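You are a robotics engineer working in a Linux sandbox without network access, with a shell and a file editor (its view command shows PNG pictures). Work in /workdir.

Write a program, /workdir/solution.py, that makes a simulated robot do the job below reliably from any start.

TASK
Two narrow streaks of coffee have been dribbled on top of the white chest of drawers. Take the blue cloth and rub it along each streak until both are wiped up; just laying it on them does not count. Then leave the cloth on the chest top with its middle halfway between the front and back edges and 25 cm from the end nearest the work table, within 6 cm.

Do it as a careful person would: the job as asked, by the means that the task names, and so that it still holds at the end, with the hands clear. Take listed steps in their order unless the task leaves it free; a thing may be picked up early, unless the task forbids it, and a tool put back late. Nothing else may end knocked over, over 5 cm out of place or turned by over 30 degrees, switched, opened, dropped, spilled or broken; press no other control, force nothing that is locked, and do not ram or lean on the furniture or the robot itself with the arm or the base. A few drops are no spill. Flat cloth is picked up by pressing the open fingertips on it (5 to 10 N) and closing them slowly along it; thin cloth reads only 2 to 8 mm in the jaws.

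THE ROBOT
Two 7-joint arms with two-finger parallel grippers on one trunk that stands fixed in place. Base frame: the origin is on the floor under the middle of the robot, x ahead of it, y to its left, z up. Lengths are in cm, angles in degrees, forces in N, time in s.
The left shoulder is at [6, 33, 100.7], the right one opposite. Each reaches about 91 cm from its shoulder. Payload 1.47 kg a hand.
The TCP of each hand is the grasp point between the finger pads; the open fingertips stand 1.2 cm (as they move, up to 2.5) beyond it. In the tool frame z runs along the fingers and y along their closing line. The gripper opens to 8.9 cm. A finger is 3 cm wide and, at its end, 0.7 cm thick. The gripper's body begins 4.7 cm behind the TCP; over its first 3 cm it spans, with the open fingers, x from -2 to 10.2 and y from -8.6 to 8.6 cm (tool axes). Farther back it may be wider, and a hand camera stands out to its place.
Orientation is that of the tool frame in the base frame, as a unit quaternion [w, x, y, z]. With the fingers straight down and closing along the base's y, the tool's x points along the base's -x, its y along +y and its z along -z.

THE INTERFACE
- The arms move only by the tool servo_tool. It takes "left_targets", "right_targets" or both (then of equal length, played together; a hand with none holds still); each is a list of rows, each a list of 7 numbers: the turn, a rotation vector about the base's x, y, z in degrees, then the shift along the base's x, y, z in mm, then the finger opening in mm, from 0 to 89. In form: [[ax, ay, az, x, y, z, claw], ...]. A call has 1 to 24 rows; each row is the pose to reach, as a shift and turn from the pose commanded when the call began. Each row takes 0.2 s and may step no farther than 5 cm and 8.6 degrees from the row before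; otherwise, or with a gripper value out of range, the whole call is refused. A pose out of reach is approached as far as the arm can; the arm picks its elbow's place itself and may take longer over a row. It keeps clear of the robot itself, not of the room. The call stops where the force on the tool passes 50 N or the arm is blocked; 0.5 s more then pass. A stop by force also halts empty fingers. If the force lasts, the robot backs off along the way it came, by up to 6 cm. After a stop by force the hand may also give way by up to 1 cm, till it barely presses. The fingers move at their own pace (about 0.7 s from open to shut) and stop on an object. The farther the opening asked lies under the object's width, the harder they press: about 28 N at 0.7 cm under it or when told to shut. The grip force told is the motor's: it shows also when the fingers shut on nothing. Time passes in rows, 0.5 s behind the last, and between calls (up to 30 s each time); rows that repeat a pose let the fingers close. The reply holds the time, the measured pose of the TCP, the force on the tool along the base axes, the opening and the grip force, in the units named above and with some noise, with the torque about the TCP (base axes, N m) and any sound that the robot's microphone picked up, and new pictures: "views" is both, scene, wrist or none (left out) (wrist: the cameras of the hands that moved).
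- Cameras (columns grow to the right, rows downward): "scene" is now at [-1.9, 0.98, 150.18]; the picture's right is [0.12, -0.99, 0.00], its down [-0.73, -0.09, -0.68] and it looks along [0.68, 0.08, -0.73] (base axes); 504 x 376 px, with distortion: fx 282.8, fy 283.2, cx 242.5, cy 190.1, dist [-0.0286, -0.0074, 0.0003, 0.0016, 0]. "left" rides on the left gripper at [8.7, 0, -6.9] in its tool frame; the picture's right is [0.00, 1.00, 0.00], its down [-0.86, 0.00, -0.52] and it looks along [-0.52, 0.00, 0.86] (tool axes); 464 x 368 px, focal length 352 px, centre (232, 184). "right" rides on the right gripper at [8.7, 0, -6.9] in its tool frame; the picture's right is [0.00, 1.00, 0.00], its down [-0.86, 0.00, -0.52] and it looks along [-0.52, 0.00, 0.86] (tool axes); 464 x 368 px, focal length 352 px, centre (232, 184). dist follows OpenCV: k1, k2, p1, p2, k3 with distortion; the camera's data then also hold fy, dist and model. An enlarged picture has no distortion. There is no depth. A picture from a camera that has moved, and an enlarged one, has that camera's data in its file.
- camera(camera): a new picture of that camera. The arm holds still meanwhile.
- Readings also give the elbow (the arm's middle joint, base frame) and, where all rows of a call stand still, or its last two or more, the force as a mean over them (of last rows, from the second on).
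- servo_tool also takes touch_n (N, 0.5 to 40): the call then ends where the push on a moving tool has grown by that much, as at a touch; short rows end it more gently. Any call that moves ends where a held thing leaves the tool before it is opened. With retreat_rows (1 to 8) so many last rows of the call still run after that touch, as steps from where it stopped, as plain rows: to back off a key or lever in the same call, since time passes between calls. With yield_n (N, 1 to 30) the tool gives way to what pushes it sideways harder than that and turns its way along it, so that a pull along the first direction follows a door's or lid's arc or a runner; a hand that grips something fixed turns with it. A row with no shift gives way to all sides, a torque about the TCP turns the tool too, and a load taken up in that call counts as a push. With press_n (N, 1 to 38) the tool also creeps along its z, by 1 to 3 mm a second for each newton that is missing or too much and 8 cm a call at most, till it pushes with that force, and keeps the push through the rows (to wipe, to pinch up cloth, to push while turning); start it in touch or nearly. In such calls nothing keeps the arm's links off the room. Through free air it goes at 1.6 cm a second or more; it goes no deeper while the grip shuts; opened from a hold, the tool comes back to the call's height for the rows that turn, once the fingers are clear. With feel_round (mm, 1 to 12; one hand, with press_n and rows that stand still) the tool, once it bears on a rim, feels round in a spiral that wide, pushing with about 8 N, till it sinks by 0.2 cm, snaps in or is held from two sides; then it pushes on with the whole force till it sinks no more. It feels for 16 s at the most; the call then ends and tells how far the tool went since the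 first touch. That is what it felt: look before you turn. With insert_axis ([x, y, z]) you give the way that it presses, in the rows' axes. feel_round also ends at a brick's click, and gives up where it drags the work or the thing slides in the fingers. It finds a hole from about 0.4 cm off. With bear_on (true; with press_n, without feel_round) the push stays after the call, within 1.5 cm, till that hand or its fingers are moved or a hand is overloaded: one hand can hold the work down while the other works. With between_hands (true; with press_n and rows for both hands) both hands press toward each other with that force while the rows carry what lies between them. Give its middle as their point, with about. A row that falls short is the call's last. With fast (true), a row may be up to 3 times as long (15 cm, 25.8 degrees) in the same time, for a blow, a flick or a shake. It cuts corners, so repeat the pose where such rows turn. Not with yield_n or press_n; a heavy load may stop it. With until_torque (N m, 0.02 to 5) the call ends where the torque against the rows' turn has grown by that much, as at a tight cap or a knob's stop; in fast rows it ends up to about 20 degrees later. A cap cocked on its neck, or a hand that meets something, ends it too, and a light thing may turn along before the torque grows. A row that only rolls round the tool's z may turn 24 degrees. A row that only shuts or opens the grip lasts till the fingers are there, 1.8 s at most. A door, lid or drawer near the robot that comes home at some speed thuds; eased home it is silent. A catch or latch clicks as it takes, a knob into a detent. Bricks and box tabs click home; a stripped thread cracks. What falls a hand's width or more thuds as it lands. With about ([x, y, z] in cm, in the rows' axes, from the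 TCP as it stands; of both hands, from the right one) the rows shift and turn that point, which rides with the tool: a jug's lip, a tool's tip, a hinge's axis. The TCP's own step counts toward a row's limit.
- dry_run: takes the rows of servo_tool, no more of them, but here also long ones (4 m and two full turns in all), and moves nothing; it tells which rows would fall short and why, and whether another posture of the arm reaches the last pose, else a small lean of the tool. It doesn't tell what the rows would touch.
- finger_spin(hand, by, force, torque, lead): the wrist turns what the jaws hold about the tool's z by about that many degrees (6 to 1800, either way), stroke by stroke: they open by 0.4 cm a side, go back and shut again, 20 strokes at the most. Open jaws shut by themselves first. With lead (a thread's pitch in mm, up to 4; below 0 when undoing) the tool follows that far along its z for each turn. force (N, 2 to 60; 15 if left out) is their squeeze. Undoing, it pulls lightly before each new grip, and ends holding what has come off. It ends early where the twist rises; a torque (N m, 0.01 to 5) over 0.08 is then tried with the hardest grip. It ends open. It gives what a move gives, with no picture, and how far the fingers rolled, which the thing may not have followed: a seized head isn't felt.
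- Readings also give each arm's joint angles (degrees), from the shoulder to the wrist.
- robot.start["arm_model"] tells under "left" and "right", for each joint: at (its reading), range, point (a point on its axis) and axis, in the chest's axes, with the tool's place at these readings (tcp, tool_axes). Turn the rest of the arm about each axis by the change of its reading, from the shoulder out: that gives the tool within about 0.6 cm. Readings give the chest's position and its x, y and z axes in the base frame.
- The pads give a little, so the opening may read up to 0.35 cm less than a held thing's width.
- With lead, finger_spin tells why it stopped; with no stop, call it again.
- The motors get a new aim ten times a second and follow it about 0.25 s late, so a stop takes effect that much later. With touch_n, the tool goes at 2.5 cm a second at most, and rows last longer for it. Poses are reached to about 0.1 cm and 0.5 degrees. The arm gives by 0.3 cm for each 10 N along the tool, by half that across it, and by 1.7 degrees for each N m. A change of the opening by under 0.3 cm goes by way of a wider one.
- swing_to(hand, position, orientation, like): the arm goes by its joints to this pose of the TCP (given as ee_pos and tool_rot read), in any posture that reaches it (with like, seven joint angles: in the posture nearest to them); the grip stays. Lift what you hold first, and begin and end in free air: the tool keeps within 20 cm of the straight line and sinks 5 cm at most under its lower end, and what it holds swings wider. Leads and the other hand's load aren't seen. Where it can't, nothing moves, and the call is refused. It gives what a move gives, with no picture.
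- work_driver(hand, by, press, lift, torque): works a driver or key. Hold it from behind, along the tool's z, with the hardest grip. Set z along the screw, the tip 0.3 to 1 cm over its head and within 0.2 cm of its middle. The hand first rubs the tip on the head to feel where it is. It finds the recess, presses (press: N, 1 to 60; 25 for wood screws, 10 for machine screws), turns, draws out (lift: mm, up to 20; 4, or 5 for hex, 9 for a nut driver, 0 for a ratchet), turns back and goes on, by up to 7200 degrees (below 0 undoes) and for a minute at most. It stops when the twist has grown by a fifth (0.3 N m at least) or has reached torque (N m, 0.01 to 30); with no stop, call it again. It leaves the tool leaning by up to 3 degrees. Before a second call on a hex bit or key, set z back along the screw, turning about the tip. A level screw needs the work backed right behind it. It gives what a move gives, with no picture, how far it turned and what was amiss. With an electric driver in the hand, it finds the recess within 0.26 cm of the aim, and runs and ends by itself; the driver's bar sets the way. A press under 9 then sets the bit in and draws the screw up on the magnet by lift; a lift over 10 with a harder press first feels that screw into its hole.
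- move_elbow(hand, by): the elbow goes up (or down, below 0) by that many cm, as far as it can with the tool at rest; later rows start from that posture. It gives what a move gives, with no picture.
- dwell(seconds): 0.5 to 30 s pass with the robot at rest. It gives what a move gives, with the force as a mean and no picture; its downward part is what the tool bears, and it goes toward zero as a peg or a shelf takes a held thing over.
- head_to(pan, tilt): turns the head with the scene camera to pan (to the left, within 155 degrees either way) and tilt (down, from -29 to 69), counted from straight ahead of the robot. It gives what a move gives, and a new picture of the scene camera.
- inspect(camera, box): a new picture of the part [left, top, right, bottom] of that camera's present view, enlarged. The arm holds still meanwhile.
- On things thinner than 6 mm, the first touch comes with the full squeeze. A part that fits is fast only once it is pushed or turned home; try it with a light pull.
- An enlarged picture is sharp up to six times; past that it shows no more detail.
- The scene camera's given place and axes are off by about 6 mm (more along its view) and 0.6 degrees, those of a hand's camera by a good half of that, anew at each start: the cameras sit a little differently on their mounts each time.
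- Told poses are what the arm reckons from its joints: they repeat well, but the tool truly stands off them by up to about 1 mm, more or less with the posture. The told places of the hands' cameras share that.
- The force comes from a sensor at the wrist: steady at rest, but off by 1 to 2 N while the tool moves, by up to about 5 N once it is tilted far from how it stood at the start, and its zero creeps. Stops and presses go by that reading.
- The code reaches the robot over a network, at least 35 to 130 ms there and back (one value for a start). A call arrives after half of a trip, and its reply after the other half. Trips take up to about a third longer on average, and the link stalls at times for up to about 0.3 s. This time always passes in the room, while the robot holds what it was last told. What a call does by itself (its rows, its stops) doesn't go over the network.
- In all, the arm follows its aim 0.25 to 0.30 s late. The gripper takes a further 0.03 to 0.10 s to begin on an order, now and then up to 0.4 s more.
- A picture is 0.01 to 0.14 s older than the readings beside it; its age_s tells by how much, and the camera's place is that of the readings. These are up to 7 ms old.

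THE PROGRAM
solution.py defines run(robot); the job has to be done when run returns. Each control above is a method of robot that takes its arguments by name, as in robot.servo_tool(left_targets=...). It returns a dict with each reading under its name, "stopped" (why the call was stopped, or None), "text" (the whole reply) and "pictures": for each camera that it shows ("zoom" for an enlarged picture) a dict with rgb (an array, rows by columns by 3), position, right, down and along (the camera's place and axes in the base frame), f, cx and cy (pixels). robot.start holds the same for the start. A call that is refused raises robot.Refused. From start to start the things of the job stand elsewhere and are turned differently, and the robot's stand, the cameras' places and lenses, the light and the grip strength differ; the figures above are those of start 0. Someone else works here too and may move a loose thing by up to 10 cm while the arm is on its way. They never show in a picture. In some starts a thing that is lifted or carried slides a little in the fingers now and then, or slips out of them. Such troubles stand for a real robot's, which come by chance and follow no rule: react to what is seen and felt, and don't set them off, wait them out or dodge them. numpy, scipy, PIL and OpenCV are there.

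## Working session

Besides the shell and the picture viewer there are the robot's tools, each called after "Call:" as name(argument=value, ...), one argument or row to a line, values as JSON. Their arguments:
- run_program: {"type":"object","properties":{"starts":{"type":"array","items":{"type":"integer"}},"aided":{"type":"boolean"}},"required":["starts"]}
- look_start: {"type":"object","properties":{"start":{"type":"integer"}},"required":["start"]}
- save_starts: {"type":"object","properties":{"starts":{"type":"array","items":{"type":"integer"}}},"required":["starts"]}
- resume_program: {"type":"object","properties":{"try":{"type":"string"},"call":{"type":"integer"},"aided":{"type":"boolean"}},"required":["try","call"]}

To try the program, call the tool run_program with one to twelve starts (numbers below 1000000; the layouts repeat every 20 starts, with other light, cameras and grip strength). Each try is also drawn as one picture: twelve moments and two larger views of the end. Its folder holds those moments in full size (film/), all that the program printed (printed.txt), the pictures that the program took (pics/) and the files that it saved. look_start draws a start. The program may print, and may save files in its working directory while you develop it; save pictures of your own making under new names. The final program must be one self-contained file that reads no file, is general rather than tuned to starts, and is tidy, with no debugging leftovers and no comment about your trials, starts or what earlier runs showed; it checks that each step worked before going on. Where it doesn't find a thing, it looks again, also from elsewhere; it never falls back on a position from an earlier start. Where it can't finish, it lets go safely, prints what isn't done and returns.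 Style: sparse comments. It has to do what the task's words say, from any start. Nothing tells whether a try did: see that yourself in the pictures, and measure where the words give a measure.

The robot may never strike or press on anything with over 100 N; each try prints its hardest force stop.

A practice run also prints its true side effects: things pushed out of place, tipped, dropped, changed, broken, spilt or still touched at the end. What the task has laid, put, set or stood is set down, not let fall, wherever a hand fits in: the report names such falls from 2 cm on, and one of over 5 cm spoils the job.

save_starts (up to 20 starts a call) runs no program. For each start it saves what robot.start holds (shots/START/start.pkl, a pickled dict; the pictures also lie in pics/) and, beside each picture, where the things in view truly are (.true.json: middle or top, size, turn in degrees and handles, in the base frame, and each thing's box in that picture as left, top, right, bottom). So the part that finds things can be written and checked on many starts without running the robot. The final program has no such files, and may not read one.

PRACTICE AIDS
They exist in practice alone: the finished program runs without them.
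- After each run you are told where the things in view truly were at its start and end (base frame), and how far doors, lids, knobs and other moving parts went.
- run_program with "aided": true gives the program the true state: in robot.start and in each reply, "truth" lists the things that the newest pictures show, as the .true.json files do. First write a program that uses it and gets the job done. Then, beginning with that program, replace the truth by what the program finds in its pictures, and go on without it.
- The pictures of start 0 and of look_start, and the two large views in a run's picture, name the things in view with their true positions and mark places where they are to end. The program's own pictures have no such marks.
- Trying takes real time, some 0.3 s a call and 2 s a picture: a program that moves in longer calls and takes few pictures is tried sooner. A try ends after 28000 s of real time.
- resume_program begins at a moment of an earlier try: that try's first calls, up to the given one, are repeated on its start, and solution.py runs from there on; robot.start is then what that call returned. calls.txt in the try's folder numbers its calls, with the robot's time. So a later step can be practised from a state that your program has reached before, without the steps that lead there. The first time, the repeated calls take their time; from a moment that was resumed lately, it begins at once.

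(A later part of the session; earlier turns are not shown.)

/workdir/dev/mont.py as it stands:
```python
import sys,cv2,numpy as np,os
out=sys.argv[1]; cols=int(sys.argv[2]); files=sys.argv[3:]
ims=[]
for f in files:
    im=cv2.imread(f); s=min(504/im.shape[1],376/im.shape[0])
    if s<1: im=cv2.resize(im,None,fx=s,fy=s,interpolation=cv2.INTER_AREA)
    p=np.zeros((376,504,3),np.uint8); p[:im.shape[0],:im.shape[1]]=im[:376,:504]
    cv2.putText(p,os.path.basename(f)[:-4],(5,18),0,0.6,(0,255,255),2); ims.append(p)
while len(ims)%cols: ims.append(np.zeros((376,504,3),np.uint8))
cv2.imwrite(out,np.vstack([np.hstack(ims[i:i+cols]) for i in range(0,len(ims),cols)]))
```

Call:
run_program(
  starts=[23,25,29,31,33,14,35,16,17,18,39,20],
)

```text
start 23: the program ran to its end; ended at 115 s after 62 calls; force stops 0; side effects: none; picture: runs/008_start23/film.png
truly, at the start (base frame, cm): smooth polishing cloth middle [77.8, 5.8, 85.1], its own corners [[67.8, 16.1, 85.1], [67.2, -3.6, 85.1], [87.1, -4.2, 85.1], [87.6, 15.5, 85.1]], 100% lying open; stock chest top top [69.0, 10.0, 85.0], turned -90.0 degrees; gift box lid middle [58.0, 28.0, 88.0], turned -90.0 degrees; small gift box middle [58.0, 28.0, 86.7], turned -90.0 degrees; gift box lid middle [58.0, 41.0, 88.0], turned -90.0 degrees; sponge middle [70.0, 27.0, 86.6]; small gift box middle [58.0, 41.0, 86.7], turned -90.0 degrees; top stock chest drawer middle [62.4, 10.0, 72.3], slid to 0.0 (shut 0.0, open 34.3)
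truly, at the end (base frame, cm): smooth polishing cloth middle [68.5, -6.0, 85.9], its own corners [[64.1, -2.1, 85.1], [65.5, -10.7, 85.1], [72.9, -13.2, 86.3], [72.9, -4.6, 85.3]], 43% lying open; stock chest top top [69.0, 10.0, 85.0], turned -90.0 degrees; dial middle [81.0, -16.6, 89.8], turned to 0.0 degrees (shut 0.0, open 355.0); gift box lid middle [58.0, 28.0, 88.0], turned -90.0 degrees; small gift box middle [58.0, 28.0, 86.7], turned -90.0 degrees; kitchen timer middle [81.0, -16.6, 86.7], turned -90.0 degrees; sponge middle [70.0, 27.0, 86.6]; top stock chest drawer middle [62.4, 10.0, 72.3], slid to 0.0 (shut 0.0, open 34.3); measuring jug middle [32.5, -59.5, 83.2], turned 95.0 degrees; seed bead tube middle [82.0, 24.0, 90.2], turned -93.0 degrees; seed bead tube middle [82.0, 28.0, 90.2], turned -102.0 degrees; bead tube stopper middle [82.0, 32.0, 94.4], turned -101.0 degrees; cleaner lid middle [52.8, -61.0, 87.0], turned to -0.0 degrees (shut 0.0, open 105.0); seed bead tube middle [82.0, 32.0, 90.2], turned -101.0 degrees; cleaner start button middle [45.8, -63.0, 81.1], slid to -0.0 (shut 0.0, open 0.2); bead tube stopper middle [82.0, 36.0, 94.4], turned -100.0 degrees
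truly, parts that move: top stock chest drawer slides from 0 (shut) to 343 (open) mm: 0 at the start, 0 to 0 on the way, 0 at the end; cleaner lid turns from 0 (shut) to 105 (open) degrees: -0 at the start, -0 to -0 on the way, -0 at the end; dial turns from 0 (shut) to 355 (open) degrees: 0 at the start, 0 to 0 on the way, 0 at the end; second stock chest drawer slides from 0 (shut) to 343 (open) mm: 0 at the start, 0 to 0 on the way, 0 at the end; cleaner start button slides from 0 (shut) to 2 (open) mm: -0 at the start, -0 to -0 on the way, -0 at the end
Both streaks are wiped up and the cloth is in its place.

start 25: the program ran to its end; ended at 147 s after 69 calls; force stops 0; side effects: none; picture: runs/008_start25/film.png
truly, at the start (base frame, cm): smooth polishing cloth middle [72.8, 5.8, 85.1], its own corners [[62.8, 16.1, 85.1], [62.2, -3.6, 85.1], [82.1, -4.2, 85.1], [82.6, 15.5, 85.1]], 100% lying open; stock chest top top [64.0, 10.0, 85.0], turned -90.0 degrees; gift box lid middle [53.0, 28.0, 88.0], turned -90.0 degrees; small gift box middle [53.0, 28.0, 86.7], turned -90.0 degrees; gift box lid middle [53.0, 41.0, 88.0], turned -90.0 degrees; sponge middle [65.0, 27.0, 86.6]; small gift box middle [53.0, 41.0, 86.7], turned -90.0 degrees; dial middle [76.0, -12.1, 89.8], turned to 0.0 degrees (shut 0.0, open 355.0); top stock chest drawer middle [57.4, 10.0, 72.3], slid to 0.0 (shut 0.0, open 34.3); kitchen timer middle [76.0, -12.1, 86.7], turned -90.0 degrees; bead tube rack middle [77.0, 34.0, 86.7], turned -90.0 degrees; bead tube stopper middle [77.0, 44.0, 94.4], turned -75.0 degrees
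truly, at the end (base frame, cm): smooth polishing cloth middle [63.0, -5.5, 86.3], its own corners [[62.0, -1.8, 85.1], [61.5, -9.3, 85.2], [69.2, -9.8, 85.5], [67.3, 0.0, 85.2]], 29% lying open; stock chest top top [64.0, 10.0, 85.0], turned -90.0 degrees; dial middle [76.0, -12.1, 89.8], turned to 0.0 degrees (shut 0.0, open 355.0); kitchen timer middle [76.0, -12.1, 86.7], turned -90.0 degrees; gift box lid middle [53.0, 28.0, 88.0], turned -90.0 degrees; small gift box middle [53.0, 28.0, 86.7], turned -90.0 degrees; sponge middle [65.0, 27.0, 86.6]; bead tube stopper middle [77.0, 24.0, 94.4], turned -93.0 degrees; top stock chest drawer middle [57.4, 10.0, 72.3], slid to 0.0 (shut 0.0, open 34.3); measuring jug middle [27.5, -59.5, 83.2], turned 95.0 degrees; seed bead tube middle [77.0, 24.0, 90.2], turned -93.0 degrees; bead tube stopper middle [77.0, 28.0, 94.4], turned -102.0 degrees; seed bead tube middle [77.0, 28.0, 90.2], turned -102.0 degrees; cleaner lid middle [47.8, -61.0, 87.0], turned to -0.0 degrees (shut 0.0, open 105.0); bead tube stopper middle [77.0, 32.0, 94.4], turned -101.0 degrees; cleaner start button middle [40.8, -63.0, 81.1], slid to -0.0 (shut 0.0, open 0.2)
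truly, parts that move: dial turns from 0 (shut) to 355 (open) degrees: 0 at the start, 0 to 0 on the way, 0 at the end; top stock chest drawer slides from 0 (shut) to 343 (open) mm: 0 at the start, 0 to 0 on the way, 0 at the end; cleaner lid turns from 0 (shut) to 105 (open) degrees: -0 at the start, -0 to -0 on the way, -0 at the end; cleaner start button slides from 0 (shut) to 2 (open) mm: -0 at the start, -0 to -0 on the way, -0 at the end; second stock chest drawer slides from 0 (shut) to 343 (open) mm: 0 at the start, 0 to 0 on the way, 0 at the end
Both streaks are wiped up and the cloth is in its place.

start 29: the program ran to its end; ended at 122 s after 64 calls; force stops 0; side effects: none; picture: runs/008_start29/film.png
truly, at the start (base frame, cm): smooth polishing cloth middle [72.8, 5.8, 85.1], its own corners [[62.8, 16.2, 85.1], [62.2, -3.6, 85.1], [82.1, -4.2, 85.1], [82.6, 15.5, 85.1]], 100% lying open; stock chest top top [64.0, 10.0, 85.0], turned -90.0 degrees; gift box lid middle [53.0, 28.0, 88.0], turned -90.0 degrees; small gift box middle [53.0, 28.0, 86.7], turned -90.0 degrees; sponge middle [65.0, 27.0, 86.6]; gift box lid middle [53.0, 41.0, 88.0], turned -90.0 degrees; top stock chest drawer middle [57.4, 10.0, 72.3], slid to 0.0 (shut 0.0, open 34.3); small gift box middle [53.0, 41.0, 86.7], turned -90.0 degrees
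truly, at the end (base frame, cm): smooth polishing cloth middle [64.7, -5.8, 85.8], its own corners [[59.3, -2.3, 85.0], [59.6, -11.7, 85.1], [71.9, -13.4, 85.1], [69.5, -0.4, 85.3]], 46% lying open; stock chest top top [64.0, 10.0, 85.0], turned -90.0 degrees; gift box lid middle [53.0, 28.0, 88.0], turned -90.0 degrees; small gift box middle [53.0, 28.0, 86.7], turned -90.0 degrees; sponge middle [65.0, 27.0, 86.6]; bead tube stopper middle [77.0, 24.0, 94.4], turned -93.0 degrees; top stock chest drawer middle [57.4, 10.0, 72.3], slid to 0.0 (shut 0.0, open 34.3); dial middle [73.0, -23.0, 89.8], turned to 0.0 degrees (shut 0.0, open 355.0); measuring jug middle [27.5, -59.5, 83.2], turned 95.0 degrees; seed bead tube middle [77.0, 24.0, 90.2], turned -93.0 degrees; kitchen timer middle [73.0, -23.0, 86.7], turned -90.0 degrees; bead tube stopper middle [77.0, 28.0, 94.4], turned -102.0 degrees; seed bead tube middle [77.0, 28.0, 90.2], turned -102.0 degrees; cleaner lid middle [47.9, -61.0, 87.0], turned to -0.0 degrees (shut 0.0, open 105.0); bead tube stopper middle [77.0, 32.0, 94.4], turned -101.0 degrees; cleaner start button middle [40.8, -63.0, 81.1], slid to -0.0 (shut 0.0, open 0.2)
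truly, parts that move: top stock chest drawer slides from 0 (shut) to 343 (open) mm: 0 at the start, 0 to 0 on the way, 0 at the end; cleaner lid turns from 0 (shut) to 105 (open) degrees: -0 at the start, -0 to -0 on the way, -0 at the end; dial turns from 0 (shut) to 355 (open) degrees: 0 at the start, 0 to 0 on the way, 0 at the end; second stock chest drawer slides from 0 (shut) to 343 (open) mm: 0 at the start, 0 to 0 on the way, 0 at the end; cleaner start button slides from 0 (shut) to 2 (open) mm: -0 at the start, -0 to -0 on the way, -0 at the end
Both streaks are wiped up and the cloth is in its place.

start 31: the program ran to its end; ended at 101 s after 48 calls; force stops 0; side effects: none; picture: runs/008_start31/film.png
truly, at the start (base frame, cm): smooth polishing cloth middle [67.8, 5.8, 85.1], its own corners [[57.8, 16.1, 85.1], [57.2, -3.6, 85.1], [77.1, -4.2, 85.1], [77.6, 15.5, 85.1]], 100% lying open; stock chest top top [59.0, 10.0, 85.0], turned -90.0 degrees; gift box lid middle [48.0, 28.0, 88.0], turned -90.0 degrees; small gift box middle [48.0, 28.0, 86.7], turned -90.0 degrees; sponge middle [60.0, 27.0, 86.6]; gift box lid middle [48.0, 41.0, 88.0], turned -90.0 degrees; small gift box middle [48.0, 41.0, 86.7], turned -90.0 degrees; cleaner lid middle [42.8, -61.0, 87.0], turned to -0.0 degrees (shut 0.0, open 105.0); top stock chest drawer middle [52.4, 10.0, 72.3], slid to 0.0 (shut 0.0, open 34.3); dial middle [78.8, -23.0, 89.8], turned to 0.0 degrees (shut 0.0, open 355.0); seed bead tube middle [72.0, 24.0, 90.2], turned -93.0 degrees; kitchen timer middle [78.8, -23.0, 86.7], turned -90.0 degrees; seed bead tube middle [72.0, 28.0, 90.2], turned -102.0 degrees
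truly, at the end (base frame, cm): smooth polishing cloth middle [58.7, -5.0, 85.8], its own corners [[55.7, -0.5, 85.1], [54.1, -10.1, 85.2], [61.4, -12.8, 85.1], [63.3, -3.2, 85.5]], 49% lying open; stock chest top top [59.0, 10.0, 85.0], turned -90.0 degrees; gift box lid middle [48.0, 28.0, 88.0], turned -90.0 degrees; small gift box middle [48.0, 28.0, 86.7], turned -90.0 degrees; sponge middle [60.0, 27.0, 86.6]; top stock chest drawer middle [52.4, 10.0, 72.3], slid to 0.0 (shut 0.0, open 34.3); seed bead tube middle [72.0, 24.0, 90.2], turned -93.0 degrees; measuring jug middle [22.5, -59.5, 83.2], turned 95.0 degrees; cleaner lid middle [42.8, -61.0, 87.0], turned to -0.0 degrees (shut 0.0, open 105.0); seed bead tube middle [72.0, 28.0, 90.2], turned -102.0 degrees; cleaner start button middle [35.8, -63.0, 81.1], slid to -0.0 (shut 0.0, open 0.2); ultrasonic cleaner middle [41.7, -61.0, 81.3], turned -90.0 degrees; gift box lid middle [48.0, 41.0, 88.0], turned -90.0 degrees; dial middle [78.8, -23.0, 89.8], turned to 0.0 degrees (shut 0.0, open 355.0); small gift box middle [48.0, 41.0, 86.7], turned -90.0 degrees; kitchen timer middle [78.8, -23.0, 86.7], turned -90.0 degrees
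truly, parts that move: cleaner lid turns from 0 (shut) to 105 (open) degrees: -0 at the start, -0 to -0 on the way, -0 at the end; top stock chest drawer slides from 0 (shut) to 343 (open) mm: 0 at the start, 0 to 0 on the way, 0 at the end; dial turns from 0 (shut) to 355 (open) degrees: 0 at the start, 0 to 0 on the way, 0 at the end; second stock chest drawer slides from 0 (shut) to 343 (open) mm: 0 at the start, 0 to 0 on the way, 0 at the end; cleaner start button slides from 0 (shut) to 2 (open) mm: -0 at the start, -0 to -0 on the way, -0 at the end
Both streaks are wiped up and the cloth is in its place.

start 33: the program ran to its end; ended at 134 s after 76 calls; force stops 0; side effects: none; picture: runs/008_start33/film.png
truly, at the start (base frame, cm): smooth polishing cloth middle [77.8, 5.8, 85.1], its own corners [[67.8, 16.1, 85.1], [67.2, -3.6, 85.1], [87.1, -4.2, 85.1], [87.6, 15.5, 85.1]], 100% lying open; stock chest top top [69.0, 10.0, 85.0], turned -90.0 degrees; gift box lid middle [58.0, 28.0, 88.0], turned -90.0 degrees; small gift box middle [58.0, 28.0, 86.7], turned -90.0 degrees; gift box lid middle [58.0, 41.0, 88.0], turned -90.0 degrees; small gift box middle [58.0, 41.0, 86.7], turned -90.0 degrees; sponge middle [70.0, 27.0, 86.6]
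truly, at the end (base frame, cm): smooth polishing cloth middle [68.6, -7.0, 85.8], its own corners [[66.4, 0.1, 85.1], [64.3, -11.8, 85.1], [71.8, -13.5, 85.1], [74.0, -6.2, 85.0]], 43% lying open; stock chest top top [69.0, 10.0, 85.0], turned -90.0 degrees; gift box lid middle [58.0, 28.0, 88.0], turned -90.0 degrees; small gift box middle [58.0, 28.0, 86.7], turned -90.0 degrees; sponge middle [70.0, 27.0, 86.6]; top stock chest drawer middle [62.4, 10.0, 72.3], slid to 0.0 (shut 0.0, open 34.3); bead tube stopper middle [82.0, 24.0, 94.4], turned -93.0 degrees; measuring jug middle [32.5, -59.5, 83.2], turned 95.0 degrees; seed bead tube middle [82.0, 24.0, 90.2], turned -93.0 degrees; bead tube stopper middle [82.0, 28.0, 94.4], turned -102.0 degrees; seed bead tube middle [82.0, 28.0, 90.2], turned -102.0 degrees; dial middle [87.2, -23.0, 89.8], turned to 0.0 degrees (shut 0.0, open 355.0); bead tube stopper middle [82.0, 32.0, 94.4], turned -101.0 degrees; kitchen timer middle [87.2, -23.0, 86.7], turned -90.0 degrees; cleaner lid middle [52.8, -61.0, 87.0], turned to -0.0 degrees (shut 0.0, open 105.0); seed bead tube middle [82.0, 32.0, 90.2], turned -101.0 degrees
truly, parts that move: cleaner lid turns from 0 (shut) to 105 (open) degrees: -0 at the start, -0 to -0 on the way, -0 at the end; top stock chest drawer slides from 0 (shut) to 343 (open) mm: 0 at the start, 0 to 0 on the way, 0 at the end; dial turns from 0 (shut) to 355 (open) degrees: 0 at the start, 0 to 0 on the way, 0 at the end; second stock chest drawer slides from 0 (shut) to 343 (open) mm: 0 at the start, 0 to 0 on the way, 0 at the end
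Both streaks are wiped up and the cloth is in its place.

start 14: the program ran to its end; ended at 103 s after 51 calls; force stops 0; side effects: none; picture: runs/008_start14/film.png
truly, at the start (base frame, cm): smooth polishing cloth middle [72.8, 5.8, 85.1], its own corners [[62.8, 16.1, 85.1], [62.2, -3.6, 85.1], [82.1, -4.2, 85.1], [82.6, 15.5, 85.1]], 100% lying open; stock chest top top [64.0, 10.0, 85.0], turned -90.0 degrees; gift box lid middle [53.0, 28.0, 88.0], turned -90.0 degrees; small gift box middle [53.0, 28.0, 86.7], turned -90.0 degrees; dial middle [76.0, -12.2, 89.8], turned to 0.0 degrees (shut 0.0, open 355.0); cleaner lid middle [47.8, -61.0, 87.0], turned to -0.0 degrees (shut 0.0, open 105.0); sponge middle [65.0, 27.0, 86.6]; gift box lid middle [53.0, 41.0, 88.0], turned -90.0 degrees; kitchen timer middle [76.0, -12.2, 86.7], turned -90.0 degrees; small gift box middle [53.0, 41.0, 86.7], turned -90.0 degrees; top stock chest drawer middle [57.4, 10.0, 72.3], slid to 0.0 (shut 0.0, open 34.3); ultrasonic cleaner middle [46.7, -61.0, 81.3], turned -90.0 degrees; measuring jug middle [27.5, -59.5, 83.2], turned 95.0 degrees
truly, at the end (base frame, cm): smooth polishing cloth middle [63.8, -5.0, 85.9], its own corners [[61.0, 2.2, 85.1], [60.3, -7.5, 85.0], [65.8, -9.1, 85.2], [70.1, -5.3, 86.3]], 39% lying open; stock chest top top [64.0, 10.0, 85.0], turned -90.0 degrees; dial middle [76.0, -12.2, 89.8], turned to 0.0 degrees (shut 0.0, open 355.0); gift box lid middle [53.0, 28.0, 88.0], turned -90.0 degrees; kitchen timer middle [76.0, -12.2, 86.7], turned -90.0 degrees; small gift box middle [53.0, 28.0, 86.7], turned -90.0 degrees; sponge middle [65.0, 27.0, 86.6]; top stock chest drawer middle [57.4, 10.0, 72.3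], slid to 0.0 (shut 0.0, open 34.3); bead tube stopper middle [77.0, 24.0, 94.4], turned -93.0 degrees; measuring jug middle [27.5, -59.5, 83.2], turned 95.0 degrees; seed bead tube middle [77.0, 24.0, 90.2], turned -93.0 degrees; bead tube stopper middle [77.0, 28.0, 94.4], turned -102.0 degrees; cleaner lid middle [47.8, -61.0, 87.0], turned to -0.0 degrees (shut 0.0, open 105.0); seed bead tube middle [77.0, 28.0, 90.2], turned -102.0 degrees; bead tube stopper middle [77.0, 32.0, 94.4], turned -101.0 degrees; cleaner start button middle [40.8, -63.0, 81.1], slid to -0.0 (shut 0.0, open 0.2)
truly, parts that move: dial turns from 0 (shut) to 355 (open) degrees: 0 at the start, 0 to 0 on the way, 0 at the end; cleaner lid turns from 0 (shut) to 105 (open) degrees: -0 at the start, -0 to -0 on the way, -0 at the end; top stock chest drawer slides from 0 (shut) to 343 (open) mm: 0 at the start, 0 to 0 on the way, 0 at the end; cleaner start button slides from 0 (shut) to 2 (open) mm: -0 at the start, -0 to -0 on the way, -0 at the end; second stock chest drawer slides from 0 (shut) to 343 (open) mm: 0 at the start, 0 to 0 on the way, 0 at the end
Both streaks are wiped up and the cloth is in its place.

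start 35: the program ran to its end; ended at 117 s after 48 calls; force stops 0; side effects: none; picture: runs/008_start35/film.png
truly, at the start (base frame, cm): smooth polishing cloth middle [67.8, 5.8, 85.1], its own corners [[57.8, 16.1, 85.1], [57.2, -3.6, 85.1], [77.1, -4.2, 85.1], [77.6, 15.5, 85.1]], 100% lying open; stock chest top top [59.0, 10.0, 85.0], turned -90.0 degrees; gift box lid middle [48.0, 28.0, 88.0], turned -90.0 degrees; small gift box middle [48.0, 28.0, 86.7], turned -90.0 degrees; sponge middle [60.0, 27.0, 86.6]; dial middle [71.0, -19.7, 89.8], turned to 0.0 degrees (shut 0.0, open 355.0); kitchen timer middle [71.0, -19.7, 86.7], turned -90.0 degrees; gift box lid middle [48.0, 41.0, 88.0], turned -90.0 degrees; top stock chest drawer middle [52.4, 10.0, 72.3], slid to 0.0 (shut 0.0, open 34.3); small gift box middle [48.0, 41.0, 86.7], turned -90.0 degrees; seed bead tube middle [72.0, 24.0, 90.2], turned -93.0 degrees; seed bead tube middle [72.0, 28.0, 90.2], turned -102.0 degrees; bead tube stopper middle [72.0, 32.0, 94.4], turned -101.0 degrees
truly, at the end (base frame, cm): smooth polishing cloth middle [58.7, -5.0, 85.9], its own corners [[53.9, 2.9, 85.4], [55.1, -9.8, 85.5], [66.7, -13.5, 85.1], [64.8, 1.6, 85.3]], 49% lying open; stock chest top top [59.0, 10.0, 85.0], turned -90.0 degrees; gift box lid middle [48.0, 28.0, 88.0], turned -90.0 degrees; small gift box middle [48.0, 28.0, 86.7], turned -90.0 degrees; sponge middle [60.0, 27.0, 86.6]; top stock chest drawer middle [52.4, 10.0, 72.3], slid to 0.0 (shut 0.0, open 34.3); dial middle [71.0, -19.7, 89.8], turned to 0.0 degrees (shut 0.0, open 355.0); seed bead tube middle [72.0, 24.0, 90.2], turned -93.0 degrees; measuring jug middle [22.5, -59.5, 83.2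], turned 95.0 degrees; cleaner lid middle [42.8, -61.0, 87.0], turned to -0.0 degrees (shut 0.0, open 105.0); kitchen timer middle [71.0, -19.7, 86.7], turned -90.0 degrees; seed bead tube middle [72.0, 28.0, 90.2], turned -102.0 degrees; cleaner start button middle [35.8, -63.0, 81.1], slid to -0.0 (shut 0.0, open 0.2); ultrasonic cleaner middle [41.7, -61.0, 81.3], turned -90.0 degrees; gift box lid middle [48.0, 41.0, 88.0], turned -90.0 degrees; small gift box middle [48.0, 41.0, 86.7], turned -90.0 degrees
truly, parts that move: dial turns from 0 (shut) to 355 (open) degrees: 0 at the start, 0 to 0 on the way, 0 at the end; top stock chest drawer slides from 0 (shut) to 343 (open) mm: 0 at the start, 0 to 0 on the way, 0 at the end; cleaner lid turns from 0 (shut) to 105 (open) degrees: -0 at the start, -0 to -0 on the way, -0 at the end; second stock chest drawer slides from 0 (shut) to 343 (open) mm: 0 at the start, 0 to 0 on the way, 0 at the end; cleaner start button slides from 0 (shut) to 2 (open) mm: -0 at the start, -0 to -0 on the way, -0 at the end
Both streaks are wiped up and the cloth is in its place.

start 16: the program ran to its end; ended at 104 s after 48 calls; force stops 0; side effects: none; picture: runs/008_start16/film.png
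truly, at the start (base frame, cm): smooth polishing cloth middle [67.8, 5.8, 85.1], its own corners [[57.8, 16.1, 85.1], [57.2, -3.6, 85.1], [77.1, -4.2, 85.1], [77.6, 15.5, 85.1]], 100% lying open; stock chest top top [59.0, 10.0, 85.0], turned -90.0 degrees; gift box lid middle [48.0, 28.0, 88.0], turned -90.0 degrees; small gift box middle [48.0, 28.0, 86.7], turned -90.0 degrees; sponge middle [60.0, 27.0, 86.6]; gift box lid middle [48.0, 41.0, 88.0], turned -90.0 degrees; small gift box middle [48.0, 41.0, 86.7], turned -90.0 degrees; seed bead tube middle [72.0, 24.0, 90.2], turned -93.0 degrees; seed bead tube middle [72.0, 28.0, 90.2], turned -102.0 degrees; top stock chest drawer middle [52.4, 10.0, 72.3], slid to 0.0 (shut 0.0, open 34.3); seed bead tube middle [72.0, 32.0, 90.2], turned -101.0 degrees; bead tube stopper middle [72.0, 36.0, 94.4], turned -100.0 degrees; dial middle [73.6, -23.0, 89.8], turned to 0.0 degrees (shut 0.0, open 355.0); kitchen timer middle [73.6, -23.0, 86.7], turned -90.0 degrees; bead tube stopper middle [72.0, 40.0, 94.4], turned -92.0 degrees; bead tube rack middle [72.0, 34.0, 86.7], turned -90.0 degrees
truly, at the end (base frame, cm): smooth polishing cloth middle [58.7, -5.6, 85.9], its own corners [[49.7, 1.9, 85.4], [54.6, -8.0, 85.7], [64.9, -15.5, 85.1], [65.6, -4.0, 85.3]], 55% lying open; stock chest top top [59.0, 10.0, 85.0], turned -90.0 degrees; gift box lid middle [48.0, 28.0, 88.0], turned -90.0 degrees; small gift box middle [48.0, 28.0, 86.7], turned -90.0 degrees; sponge middle [60.0, 27.0, 86.6]; bead tube stopper middle [72.0, 24.0, 94.4], turned -93.0 degrees; top stock chest drawer middle [52.4, 10.0, 72.3], slid to 0.0 (shut 0.0, open 34.3); seed bead tube middle [72.0, 24.0, 90.2], turned -93.0 degrees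; measuring jug middle [22.5, -59.5, 83.2], turned 95.0 degrees; cleaner lid middle [42.8, -61.0, 87.0], turned to -0.0 degrees (shut 0.0, open 105.0); bead tube stopper middle [72.0, 28.0, 94.4], turned -102.0 degrees; seed bead tube middle [72.0, 28.0, 90.2], turned -102.0 degrees; dial middle [73.6, -23.0, 89.8], turned to 0.0 degrees (shut 0.0, open 355.0); bead tube stopper middle [72.0, 32.0, 94.4], turned -101.0 degrees; cleaner start button middle [35.8, -63.0, 81.1], slid to -0.0 (shut 0.0, open 0.2); kitchen timer middle [73.6, -23.0, 86.7], turned -90.0 degrees
truly, parts that move: top stock chest drawer slides from 0 (shut) to 343 (open) mm: 0 at the start, 0 to 0 on the way, 0 at the end; dial turns from 0 (shut) to 355 (open) degrees: 0 at the start, 0 to 0 on the way, 0 at the end; cleaner lid turns from 0 (shut) to 105 (open) degrees: -0 at the start, -0 to -0 on the way, -0 at the end; cleaner start button slides from 0 (shut) to 2 (open) mm: -0 at the start, -0 to -0 on the way, -0 at the end; second stock chest drawer slides from 0 (shut) to 343 (open) mm: 0 at the start, 0 to 0 on the way, 0 at the end
Both streaks are wiped up and the cloth is in its place.

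start 17: the program ran to its end; ended at 126 s after 61 calls; force stops 0; side effects: none; picture: runs/008_start17/film.png
truly, at the start (base frame, cm): smooth polishing cloth middle [72.8, 5.8, 85.1], its own corners [[62.8, 16.1, 85.1], [62.2, -3.6, 85.1], [82.1, -4.2, 85.1], [82.6, 15.5, 85.1]], 100% lying open; stock chest top top [64.0, 10.0, 85.0], turned -90.0 degrees; gift box lid middle [53.0, 28.0, 88.0], turned -90.0 degrees; small gift box middle [53.0, 28.0, 86.7], turned -90.0 degrees; dial middle [76.0, -15.4, 89.8], turned to 0.0 degrees (shut 0.0, open 355.0); kitchen timer middle [76.0, -15.4, 86.7], turned -90.0 degrees; gift box lid middle [53.0, 41.0, 88.0], turned -90.0 degrees; sponge middle [65.0, 27.0, 86.6]; small gift box middle [53.0, 41.0, 86.7], turned -90.0 degrees; top stock chest drawer middle [57.4, 10.0, 72.3], slid to 0.0 (shut 0.0, open 34.3)
truly, at the end (base frame, cm): smooth polishing cloth middle [63.2, -7.7, 85.8], its own corners [[61.0, -1.3, 85.1], [58.6, -4.2, 85.0], [67.2, -14.9, 85.5], [69.3, -4.7, 85.0]], 33% lying open; stock chest top top [64.0, 10.0, 85.0], turned -90.0 degrees; gift box lid middle [53.0, 28.0, 88.0], turned -90.0 degrees; small gift box middle [53.0, 28.0, 86.7], turned -90.0 degrees; dial middle [76.0, -15.4, 89.8], turned to 0.0 degrees (shut 0.0, open 355.0); sponge middle [65.0, 27.0, 86.6]; kitchen timer middle [76.0, -15.4, 86.7], turned -90.0 degrees; top stock chest drawer middle [57.4, 10.0, 72.3], slid to 0.0 (shut 0.0, open 34.3); bead tube stopper middle [77.0, 24.0, 94.4], turned -93.0 degrees; measuring jug middle [27.5, -59.5, 83.2], turned 95.0 degrees; seed bead tube middle [77.0, 24.0, 90.2], turned -93.0 degrees; bead tube stopper middle [77.0, 28.0, 94.4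], turned -102.0 degrees; cleaner lid middle [47.8, -61.0, 87.0], turned to -0.0 degrees (shut 0.0, open 105.0); seed bead tube middle [77.0, 28.0, 90.2], turned -102.0 degrees; cleaner start button middle [40.8, -63.0, 81.1], slid to -0.0 (shut 0.0, open 0.2); seed bead tube middle [77.0, 32.0, 90.2], turned -101.0 degrees
truly, parts that move: dial turns from 0 (shut) to 355 (open) degrees: 0 at the start, 0 to 0 on the way, 0 at the end; top stock chest drawer slides from 0 (shut) to 343 (open) mm: 0 at the start, 0 to 0 on the way, 0 at the end; cleaner lid turns from 0 (shut) to 105 (open) degrees: -0 at the start, -0 to -0 on the way, -0 at the end; cleaner start button slides from 0 (shut) to 2 (open) mm: -0 at the start, -0 to -0 on the way, -0 at the end; second stock chest drawer slides from 0 (shut) to 343 (open) mm: 0 at the start, 0 to 0 on the way, 0 at the end
Both streaks are wiped up and the cloth is in its place.

start 18: the program ran to its end; ended at 109 s after 58 calls; force stops 0; side effects: none; picture: runs/008_start18/film.png
truly, at the start (base frame, cm): smooth polishing cloth middle [77.8, 5.8, 85.1], its own corners [[67.8, 16.1, 85.1], [67.2, -3.6, 85.1], [87.1, -4.2, 85.1], [87.6, 15.5, 85.1]], 100% lying open; stock chest top top [69.0, 10.0, 85.0], turned -90.0 degrees; gift box lid middle [58.0, 28.0, 88.0], turned -90.0 degrees; small gift box middle [58.0, 28.0, 86.7], turned -90.0 degrees; gift box lid middle [58.0, 41.0, 88.0], turned -90.0 degrees; small gift box middle [58.0, 41.0, 86.7], turned -90.0 degrees; sponge middle [70.0, 27.0, 86.6]
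truly, at the end (base frame, cm): smooth polishing cloth middle [69.0, -4.9, 85.8], its own corners [[70.3, -1.1, 85.1], [64.1, -5.9, 85.2], [73.8, -13.2, 85.1], [74.3, -3.9, 85.9]], 48% lying open; stock chest top top [69.0, 10.0, 85.0], turned -90.0 degrees; dial middle [81.0, -12.5, 89.8], turned to 0.0 degrees (shut 0.0, open 355.0); gift box lid middle [58.0, 28.0, 88.0], turned -90.0 degrees; kitchen timer middle [81.0, -12.5, 86.7], turned -90.0 degrees; small gift box middle [58.0, 28.0, 86.7], turned -90.0 degrees; sponge middle [70.0, 27.0, 86.6]; top stock chest drawer middle [62.4, 10.0, 72.3], slid to 0.0 (shut 0.0, open 34.3); bead tube stopper middle [82.0, 24.0, 94.4], turned -93.0 degrees; measuring jug middle [32.5, -59.5, 83.2], turned 95.0 degrees; seed bead tube middle [82.0, 24.0, 90.2], turned -93.0 degrees; bead tube stopper middle [82.0, 28.0, 94.4], turned -102.0 degrees; seed bead tube middle [82.0, 28.0, 90.2], turned -102.0 degrees; bead tube stopper middle [82.0, 32.0, 94.4], turned -101.0 degrees; cleaner lid middle [52.8, -61.0, 87.0], turned to -0.0 degrees (shut 0.0, open 105.0); seed bead tube middle [82.0, 32.0, 90.2], turned -101.0 degrees
truly, parts that move: cleaner lid turns from 0 (shut) to 105 (open) degrees: -0 at the start, -0 to -0 on the way, -0 at the end; cleaner start button slides from 0 (shut) to 2 (open) mm: -0 at the start, -0 to -0 on the way, -0 at the end; dial turns from 0 (shut) to 355 (open) degrees: 0 at the start, 0 to 0 on the way, 0 at the end; top stock chest drawer slides from 0 (shut) to 343 (open) mm: 0 at the start, 0 to 0 on the way, 0 at the end; second stock chest drawer slides from 0 (shut) to 343 (open) mm: 0 at the start, 0 to 0 on the way, 0 at the end
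Both streaks are wiped up and the cloth is in its place.

start 39: the program ran to its end; ended at 108 s after 57 calls; force stops 0; side effects: none; picture: runs/008_start39/film.png
truly, at the start (base frame, cm): smooth polishing cloth middle [77.8, 5.8, 85.1], its own corners [[67.8, 16.1, 85.1], [67.2, -3.6, 85.1], [87.1, -4.2, 85.1], [87.6, 15.5, 85.1]], 100% lying open; stock chest top top [69.0, 10.0, 85.0], turned -90.0 degrees; gift box lid middle [58.0, 28.0, 88.0], turned -90.0 degrees; small gift box middle [58.0, 28.0, 86.7], turned -90.0 degrees; gift box lid middle [58.0, 41.0, 88.0], turned -90.0 degrees; dial middle [81.0, -12.5, 89.8], turned to 0.0 degrees (shut 0.0, open 355.0); small gift box middle [58.0, 41.0, 86.7], turned -90.0 degrees; kitchen timer middle [81.0, -12.5, 86.7], turned -90.0 degrees; sponge middle [70.0, 27.0, 86.6]
truly, at the end (base frame, cm): smooth polishing cloth middle [68.7, -4.9, 86.2], its own corners [[66.4, -0.7, 85.1], [63.9, -9.1, 85.3], [73.9, -13.9, 85.1], [74.3, 1.7, 85.0]], 44% lying open; stock chest top top [69.0, 10.0, 85.0], turned -90.0 degrees; dial middle [81.0, -12.5, 89.8], turned to 0.0 degrees (shut 0.0, open 355.0); gift box lid middle [58.0, 28.0, 88.0], turned -90.0 degrees; kitchen timer middle [81.0, -12.5, 86.7], turned -90.0 degrees; small gift box middle [58.0, 28.0, 86.7], turned -90.0 degrees; sponge middle [70.0, 27.0, 86.6]; top stock chest drawer middle [62.4, 10.0, 72.3], slid to 0.0 (shut 0.0, open 34.3); measuring jug middle [32.5, -59.5, 83.2], turned 95.0 degrees; seed bead tube middle [82.0, 32.0, 90.2], turned -101.0 degrees; cleaner lid middle [52.8, -61.0, 87.0], turned to -0.0 degrees (shut 0.0, open 105.0); cleaner start button middle [45.8, -63.0, 81.1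], slid to -0.0 (shut 0.0, open 0.2); gift box lid middle [58.0, 41.0, 88.0], turned -90.0 degrees; small gift box middle [58.0, 41.0, 86.7], turned -90.0 degrees; bead tube rack middle [82.0, 34.0, 86.7], turned -90.0 degrees
truly, parts that move: dial turns from 0 (shut) to 355 (open) degrees: 0 at the start, 0 to 0 on the way, 0 at the end; cleaner lid turns from 0 (shut) to 105 (open) degrees: -0 at the start, -0 to -0 on the way, -0 at the end; top stock chest drawer slides from 0 (shut) to 343 (open) mm: 0 at the start, 0 to 0 on the way, 0 at the end; second stock chest drawer slides from 0 (shut) to 343 (open) mm: 0 at the start, 0 to 0 on the way, 0 at the end; cleaner start button slides from 0 (shut) to 2 (open) mm: -0 at the start, -0 to -0 on the way, -0 at the end
Both streaks are wiped up and the cloth is in its place.

start 20: the program ran to its end; ended at 136 s after 64 calls; force stops 0; side effects: none; picture: runs/008_start20/film.png
truly, at the start (base frame, cm): smooth polishing cloth middle [72.8, 5.8, 85.1], its own corners [[62.8, 16.1, 85.1], [62.2, -3.6, 85.1], [82.1, -4.2, 85.1], [82.6, 15.5, 85.1]], 100% lying open; stock chest top top [64.0, 10.0, 85.0], turned -90.0 degrees; gift box lid middle [53.0, 28.0, 88.0], turned -90.0 degrees; small gift box middle [53.0, 28.0, 86.7], turned -90.0 degrees; sponge middle [65.0, 27.0, 86.6]; gift box lid middle [53.0, 41.0, 88.0], turned -90.0 degrees; small gift box middle [53.0, 41.0, 86.7], turned -90.0 degrees; dial middle [73.1, -23.0, 89.8], turned to 0.0 degrees (shut 0.0, open 355.0); kitchen timer middle [73.1, -23.0, 86.7], turned -90.0 degrees; top stock chest drawer middle [57.4, 10.0, 72.3], slid to 0.0 (shut 0.0, open 34.3); bead tube rack middle [77.0, 34.0,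 86.7], turned -90.0 degrees; bead tube stopper middle [77.0, 44.0, 94.4], turned -75.0 degrees
truly, at the end (base frame, cm): smooth polishing cloth middle [64.0, -6.0, 85.9], its own corners [[58.4, -0.5, 85.1], [59.7, -11.1, 85.0], [72.5, -12.1, 85.1], [69.4, 0.0, 85.2]], 41% lying open; stock chest top top [64.0, 10.0, 85.0], turned -90.0 degrees; gift box lid middle [53.0, 28.0, 88.0], turned -90.0 degrees; small gift box middle [53.0, 28.0, 86.7], turned -90.0 degrees; sponge middle [65.0, 27.0, 86.6]; bead tube stopper middle [77.0, 24.0, 94.4], turned -93.0 degrees; top stock chest drawer middle [57.4, 10.0, 72.3], slid to 0.0 (shut 0.0, open 34.3); dial middle [73.1, -23.0, 89.8], turned to 0.0 degrees (shut 0.0, open 355.0); measuring jug middle [27.5, -59.5, 83.2], turned 95.0 degrees; seed bead tube middle [77.0, 24.0, 90.2], turned -93.0 degrees; kitchen timer middle [73.1, -23.0, 86.7], turned -90.0 degrees; bead tube stopper middle [77.0, 28.0, 94.4], turned -102.0 degrees; seed bead tube middle [77.0, 28.0, 90.2], turned -102.0 degrees; cleaner lid middle [47.8, -61.0, 87.0], turned to -0.0 degrees (shut 0.0, open 105.0); bead tube stopper middle [77.0, 32.0, 94.4], turned -101.0 degrees; cleaner start button middle [40.8, -63.0, 81.1], slid to -0.0 (shut 0.0, open 0.2)
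truly, parts that move: dial turns from 0 (shut) to 355 (open) degrees: 0 at the start, 0 to 0 on the way, 0 at the end; top stock chest drawer slides from 0 (shut) to 343 (open) mm: 0 at the start, 0 to 0 on the way, 0 at the end; cleaner lid turns from 0 (shut) to 105 (open) degrees: -0 at the start, -0 to -0 on the way, -0 at the end; cleaner start button slides from 0 (shut) to 2 (open) mm: -0 at the start, -0 to -0 on the way, -0 at the end; second stock chest drawer slides from 0 (shut) to 343 (open) mm: 0 at the start, 0 to 0 on the way, 0 at the end
Both streaks are wiped up and the cloth is in its place.
```

```bash
cd /workdir; for n in 23 25 29 31 33 14 35 16 17 18 39 20; do echo "== $n: $(grep -c 'find_cloth' runs/008_start$n/log.txt) cloth looks; moved: $(grep -c 'moved True' runs/008_start$n/log.txt); $(grep 'press<take' runs/008_start$n/log.txt | wc -l) pinches; openings $(grep -E 'lift<' runs/008_start$n/log.txt | sed -E 's/.* o ([0-9.]+) g.*/\1/' | tr '\n' ' ')"; grep Patch runs/008_start$n/log.txt | sed -E 's/np\.(float64|True_)//g; s/array//g' | cut -c1-120; grep -vE "None +$|^  " runs/008_start$n/log.txt | grep -v touch_down | sed -E 's/ q \[.*ez / ez /' | cut -c1-200; done; python dev/mont.py /tmp/o.png 4 $(for n in 23 25 29 31 33 14 35 16 17 18 39 20; do ls runs/008_start$n/pics/*zoom.png | tail -1; done)
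```

```text
== 23: 5 cloth looks; moved: 0; 1 pinches; openings 0.25 0.25 0.25 
== 25: 5 cloth looks; moved: 0; 2 pinches; openings 0.28 0.28 0.28 0.44 
== 29: 3 cloth looks; moved: 0; 1 pinches; openings 0.27 0.27 0.27 0.27 
   > find_smears (Patch(near=([ 51.5, -15. ]), far=([ 54. , -14.9]), width=(0.5000000000000013)), (1.0))
== 31: 3 cloth looks; moved: 0; 1 pinches; openings 0.29 0.29 0.29 
== 33: 3 cloth looks; moved: 0; 1 pinches; openings 0.24 0.24 0.24 0.24 
   > find_smears (Patch(near=([ 56.2, -15.3]), far=([ 58.7, -15.3]), width=(0.7500000000000001)), (1.0))
== 14: 3 cloth looks; moved: 0; 1 pinches; openings 0.67 0.67 0.67 
== 35: 3 cloth looks; moved: 0; 1 pinches; openings 0.24 0.24 0.24 
== 16: 3 cloth looks; moved: 0; 1 pinches; openings 0.27 0.27 0.27 
== 17: 3 cloth looks; moved: 0; 1 pinches; openings 0.24 0.24 0.24 0.24 
   > find_smears (Patch(near=([ 48.5, -17. ]), far=([ 51.5, -16.9]), width=(0.5000000000000039)), (1.0))
== 18: 3 cloth looks; moved: 0; 1 pinches; openings 0.32 0.32 0.32 
== 39: 3 cloth looks; moved: 0; 1 pinches; openings 0.23 0.23 0.23 
== 20: 3 cloth looks; moved: 0; 1 pinches; openings 0.27 0.27 0.27 0.27 
   > find_smears (Patch(near=([ 48.5, -17. ]), far=([ 50.5, -17. ]), width=(0.7500000000000022)), (1.0))
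```

View /tmp/o.png

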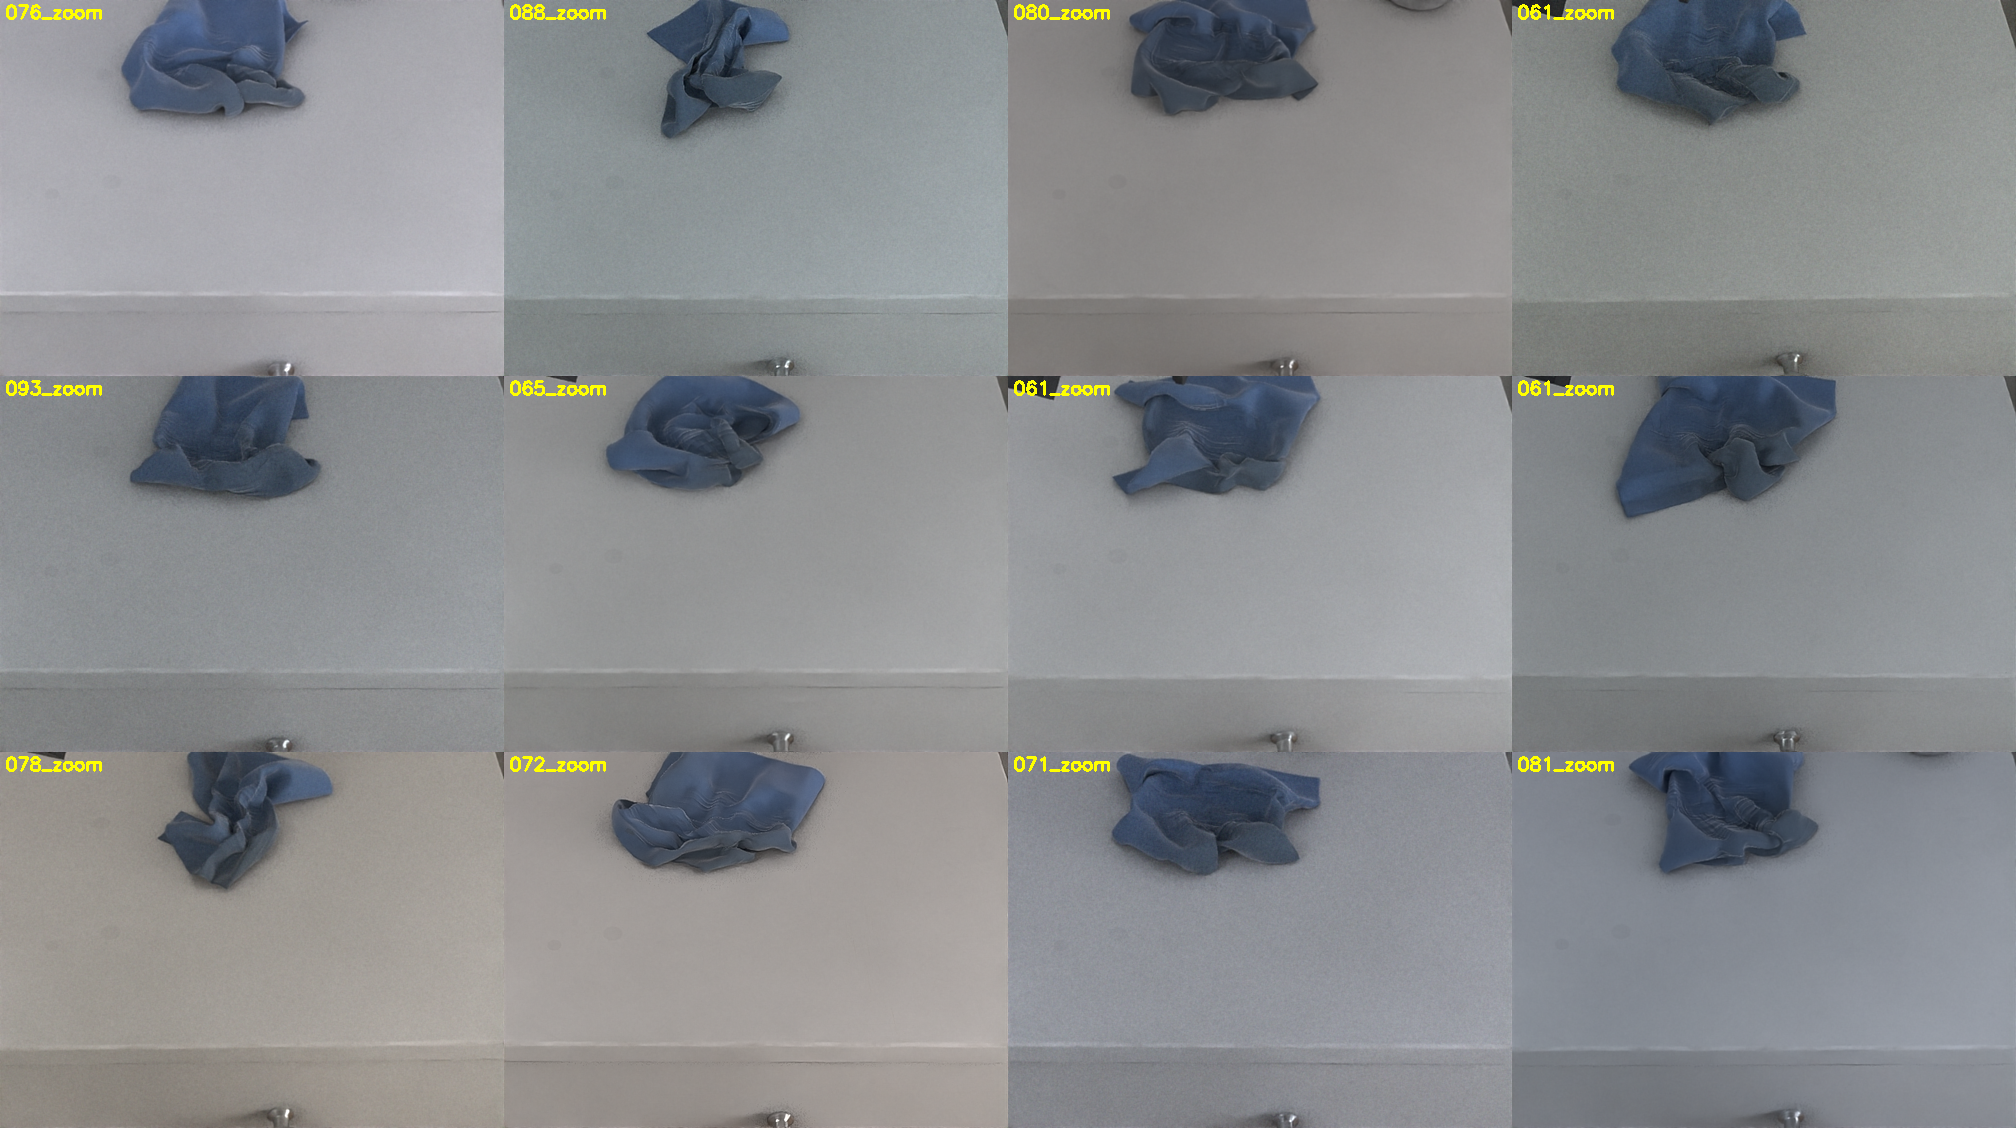

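```bash
cd /workdir; echo 23; grep -E ">|look_at|let_go" runs/008_start23/log.txt | sed -E 's/ q \[.*ez / ez /; s/np\.(float64|True_)//g; s/array//g; s/ F \[[^]]*\]//; s/ez .*None//' | cut -c1-100; echo 25;  sed -n '/let_go/,$p' runs/008_start25/log.txt | grep -v dry | sed -E 's/ q \[.*ez / ez /; s/np\.(float64|True_)//g; s/array//g; s/ez .*None//' | cut -c1-110; ls runs/008_start23/pics runs/008_start25/pics | grep png | tr '\n' ' '
```

```text
23
   > find_height 84.0
   > find_cloth (([82. ,  7.9]), 411.375, )
   > find_top (([69.7, -6.1]), (47.0))
12.8 l look_at_cloth<press_on_cloth [70.6, 11.58, 104.27] o 8.89 g 0.1   
   > find_cloth (([78.2,  5.5]), 421.6875, np.False_)
  camera scene<look_at_cloth
   > find_cloth (([79.4,  6.3]), 407.75, )
14.2 l look_at_cloth<press_on_cloth [66.97, 9.88, 104.15] o 8.89 g 0.1   
   > find_cloth (([78.3,  5.7]), 422.375, )
   > cloth_has_moved False
   > cloth_has_moved False
   > find_top (([68.9, -5.7]), (46.5))
   > find_smears (None, (1.0))
   > find_smears (None, (1.0))
110.4 l press<let_go [68.89, -5.74, 86.77] o 8.89 g 0.5   
112.7 l let_go<put_away [65.88, -4.77, 98.21] o 8.86 g 0.2   
115.0 l look_at_cloth<put_away [58.64, 0.39, 105.26] o 8.86 g 0.0   
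   > find_cloth (([69.3, -5. ]), 141.8125, )
   > find_smears (None, (0.9909706546275395))
   > find_smears (None, (1.0))
25
108.3 l press<let_go [64.14, -5.64, 86.66] F [0.0, 0.5, 2.0] o 8.88 g 0.1   
110.7 l let_go<put_away [63.16, -5.3, 98.54] F [0.2, -0.1, -0.7] o 8.88 g 0.1   
112.6 l look_at_cloth<put_away [54.19, 1.04, 105.35] F [0.3, -0.1, -0.3] o 8.88 g 0.0   
   > find_cloth (([64.8, -9.7]), 120.75, )
113.8 l look_at_cloth<press_on_cloth [55.01, -2.71, 105.23] F [0.6, -0.1, -0.1] o 8.88 g 0.0   
   > find_cloth (([64.8, -9.7]), 118.1875, )
116.9 l press_on_cloth<take_cloth [64.77, -9.67, 91.99] F [0.4, 0.0, -0.4] o 8.88 g 0.1   
   > cloth_has_moved False
120.0 l touch_down<press_on_cloth [64.77, -9.65, 86.58] F [0.2, -0.1, 0.5] o 8.88 g 0.1 ez 114.41 stopped in r
121.3 l press<bear_on [64.79, -9.65, 86.57] F [-2.2, 1.9, 6.7] o 8.92 g 0.1   
   > cloth_has_moved False
130.4 l press<take_cloth [64.89, -9.75, 87.81] F [-0.9, 1.5, 7.1] o 0.44 g 3.2   
132.2 l rise<lift [64.74, -9.73, 90.55] F [0.2, -0.2, -0.5] o 0.44 g 2.7   
134.0 l lift<take_cloth [61.54, -7.31, 99.57] F [0.4, 0.1, -0.5] o 0.44 g 3.6   
135.2 l set_down<put_away [63.98, -5.71, 99.55] F [0.2, 0.0, -0.5] o 0.44 g 3.5   
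136.4 l set_down<put_away [64.13, -5.54, 94.32] F [0.6, -0.2, -0.4] o 0.44 g 3.6   
140.2 l touch_down<set_down [64.24, -5.52, 87.76] F [0.3, 0.3, 0.8] o 0.44 g 3.2 ez 115.88 stopped in row 16 (
142.9 l press<let_go [64.15, -5.45, 86.64] F [0.5, -0.1, -0.4] o 8.88 g 0.0   
145.3 l let_go<put_away [63.17, -5.19, 98.65] F [0.3, -0.1, -0.5] o 8.88 g 0.1   
147.2 l look_at_cloth<put_away [54.21, 1.2, 105.26] F [0.5, 0.0, -0.5] o 8.88 g 0.1   
   > find_cloth (([64.4, -5.9]), 95.25, )
  inspect enlarge<coffee_left
   > find_smears (None, (1.0))
   > find_smears (None, (1.0))
000_left.png 000_right.png 000_scene.png 001_left.png 002_right.png 003_scene.png 004_zoom.png 008_left.png 009_scene.png 011_left.png 016_left.png 019_left.png 063_zoom.png 075_left.png 076_zoom.png 000_left.png 000_right.png 000_scene.png 001_left.png 002_right.png 003_scene.png 004_zoom.png 008_left.png 010_left.png 013_left.png 055_zoom.png 065_left.png 067_left.png 071_left.png 074_left.png 087_left.png 088_zoom.png 
```

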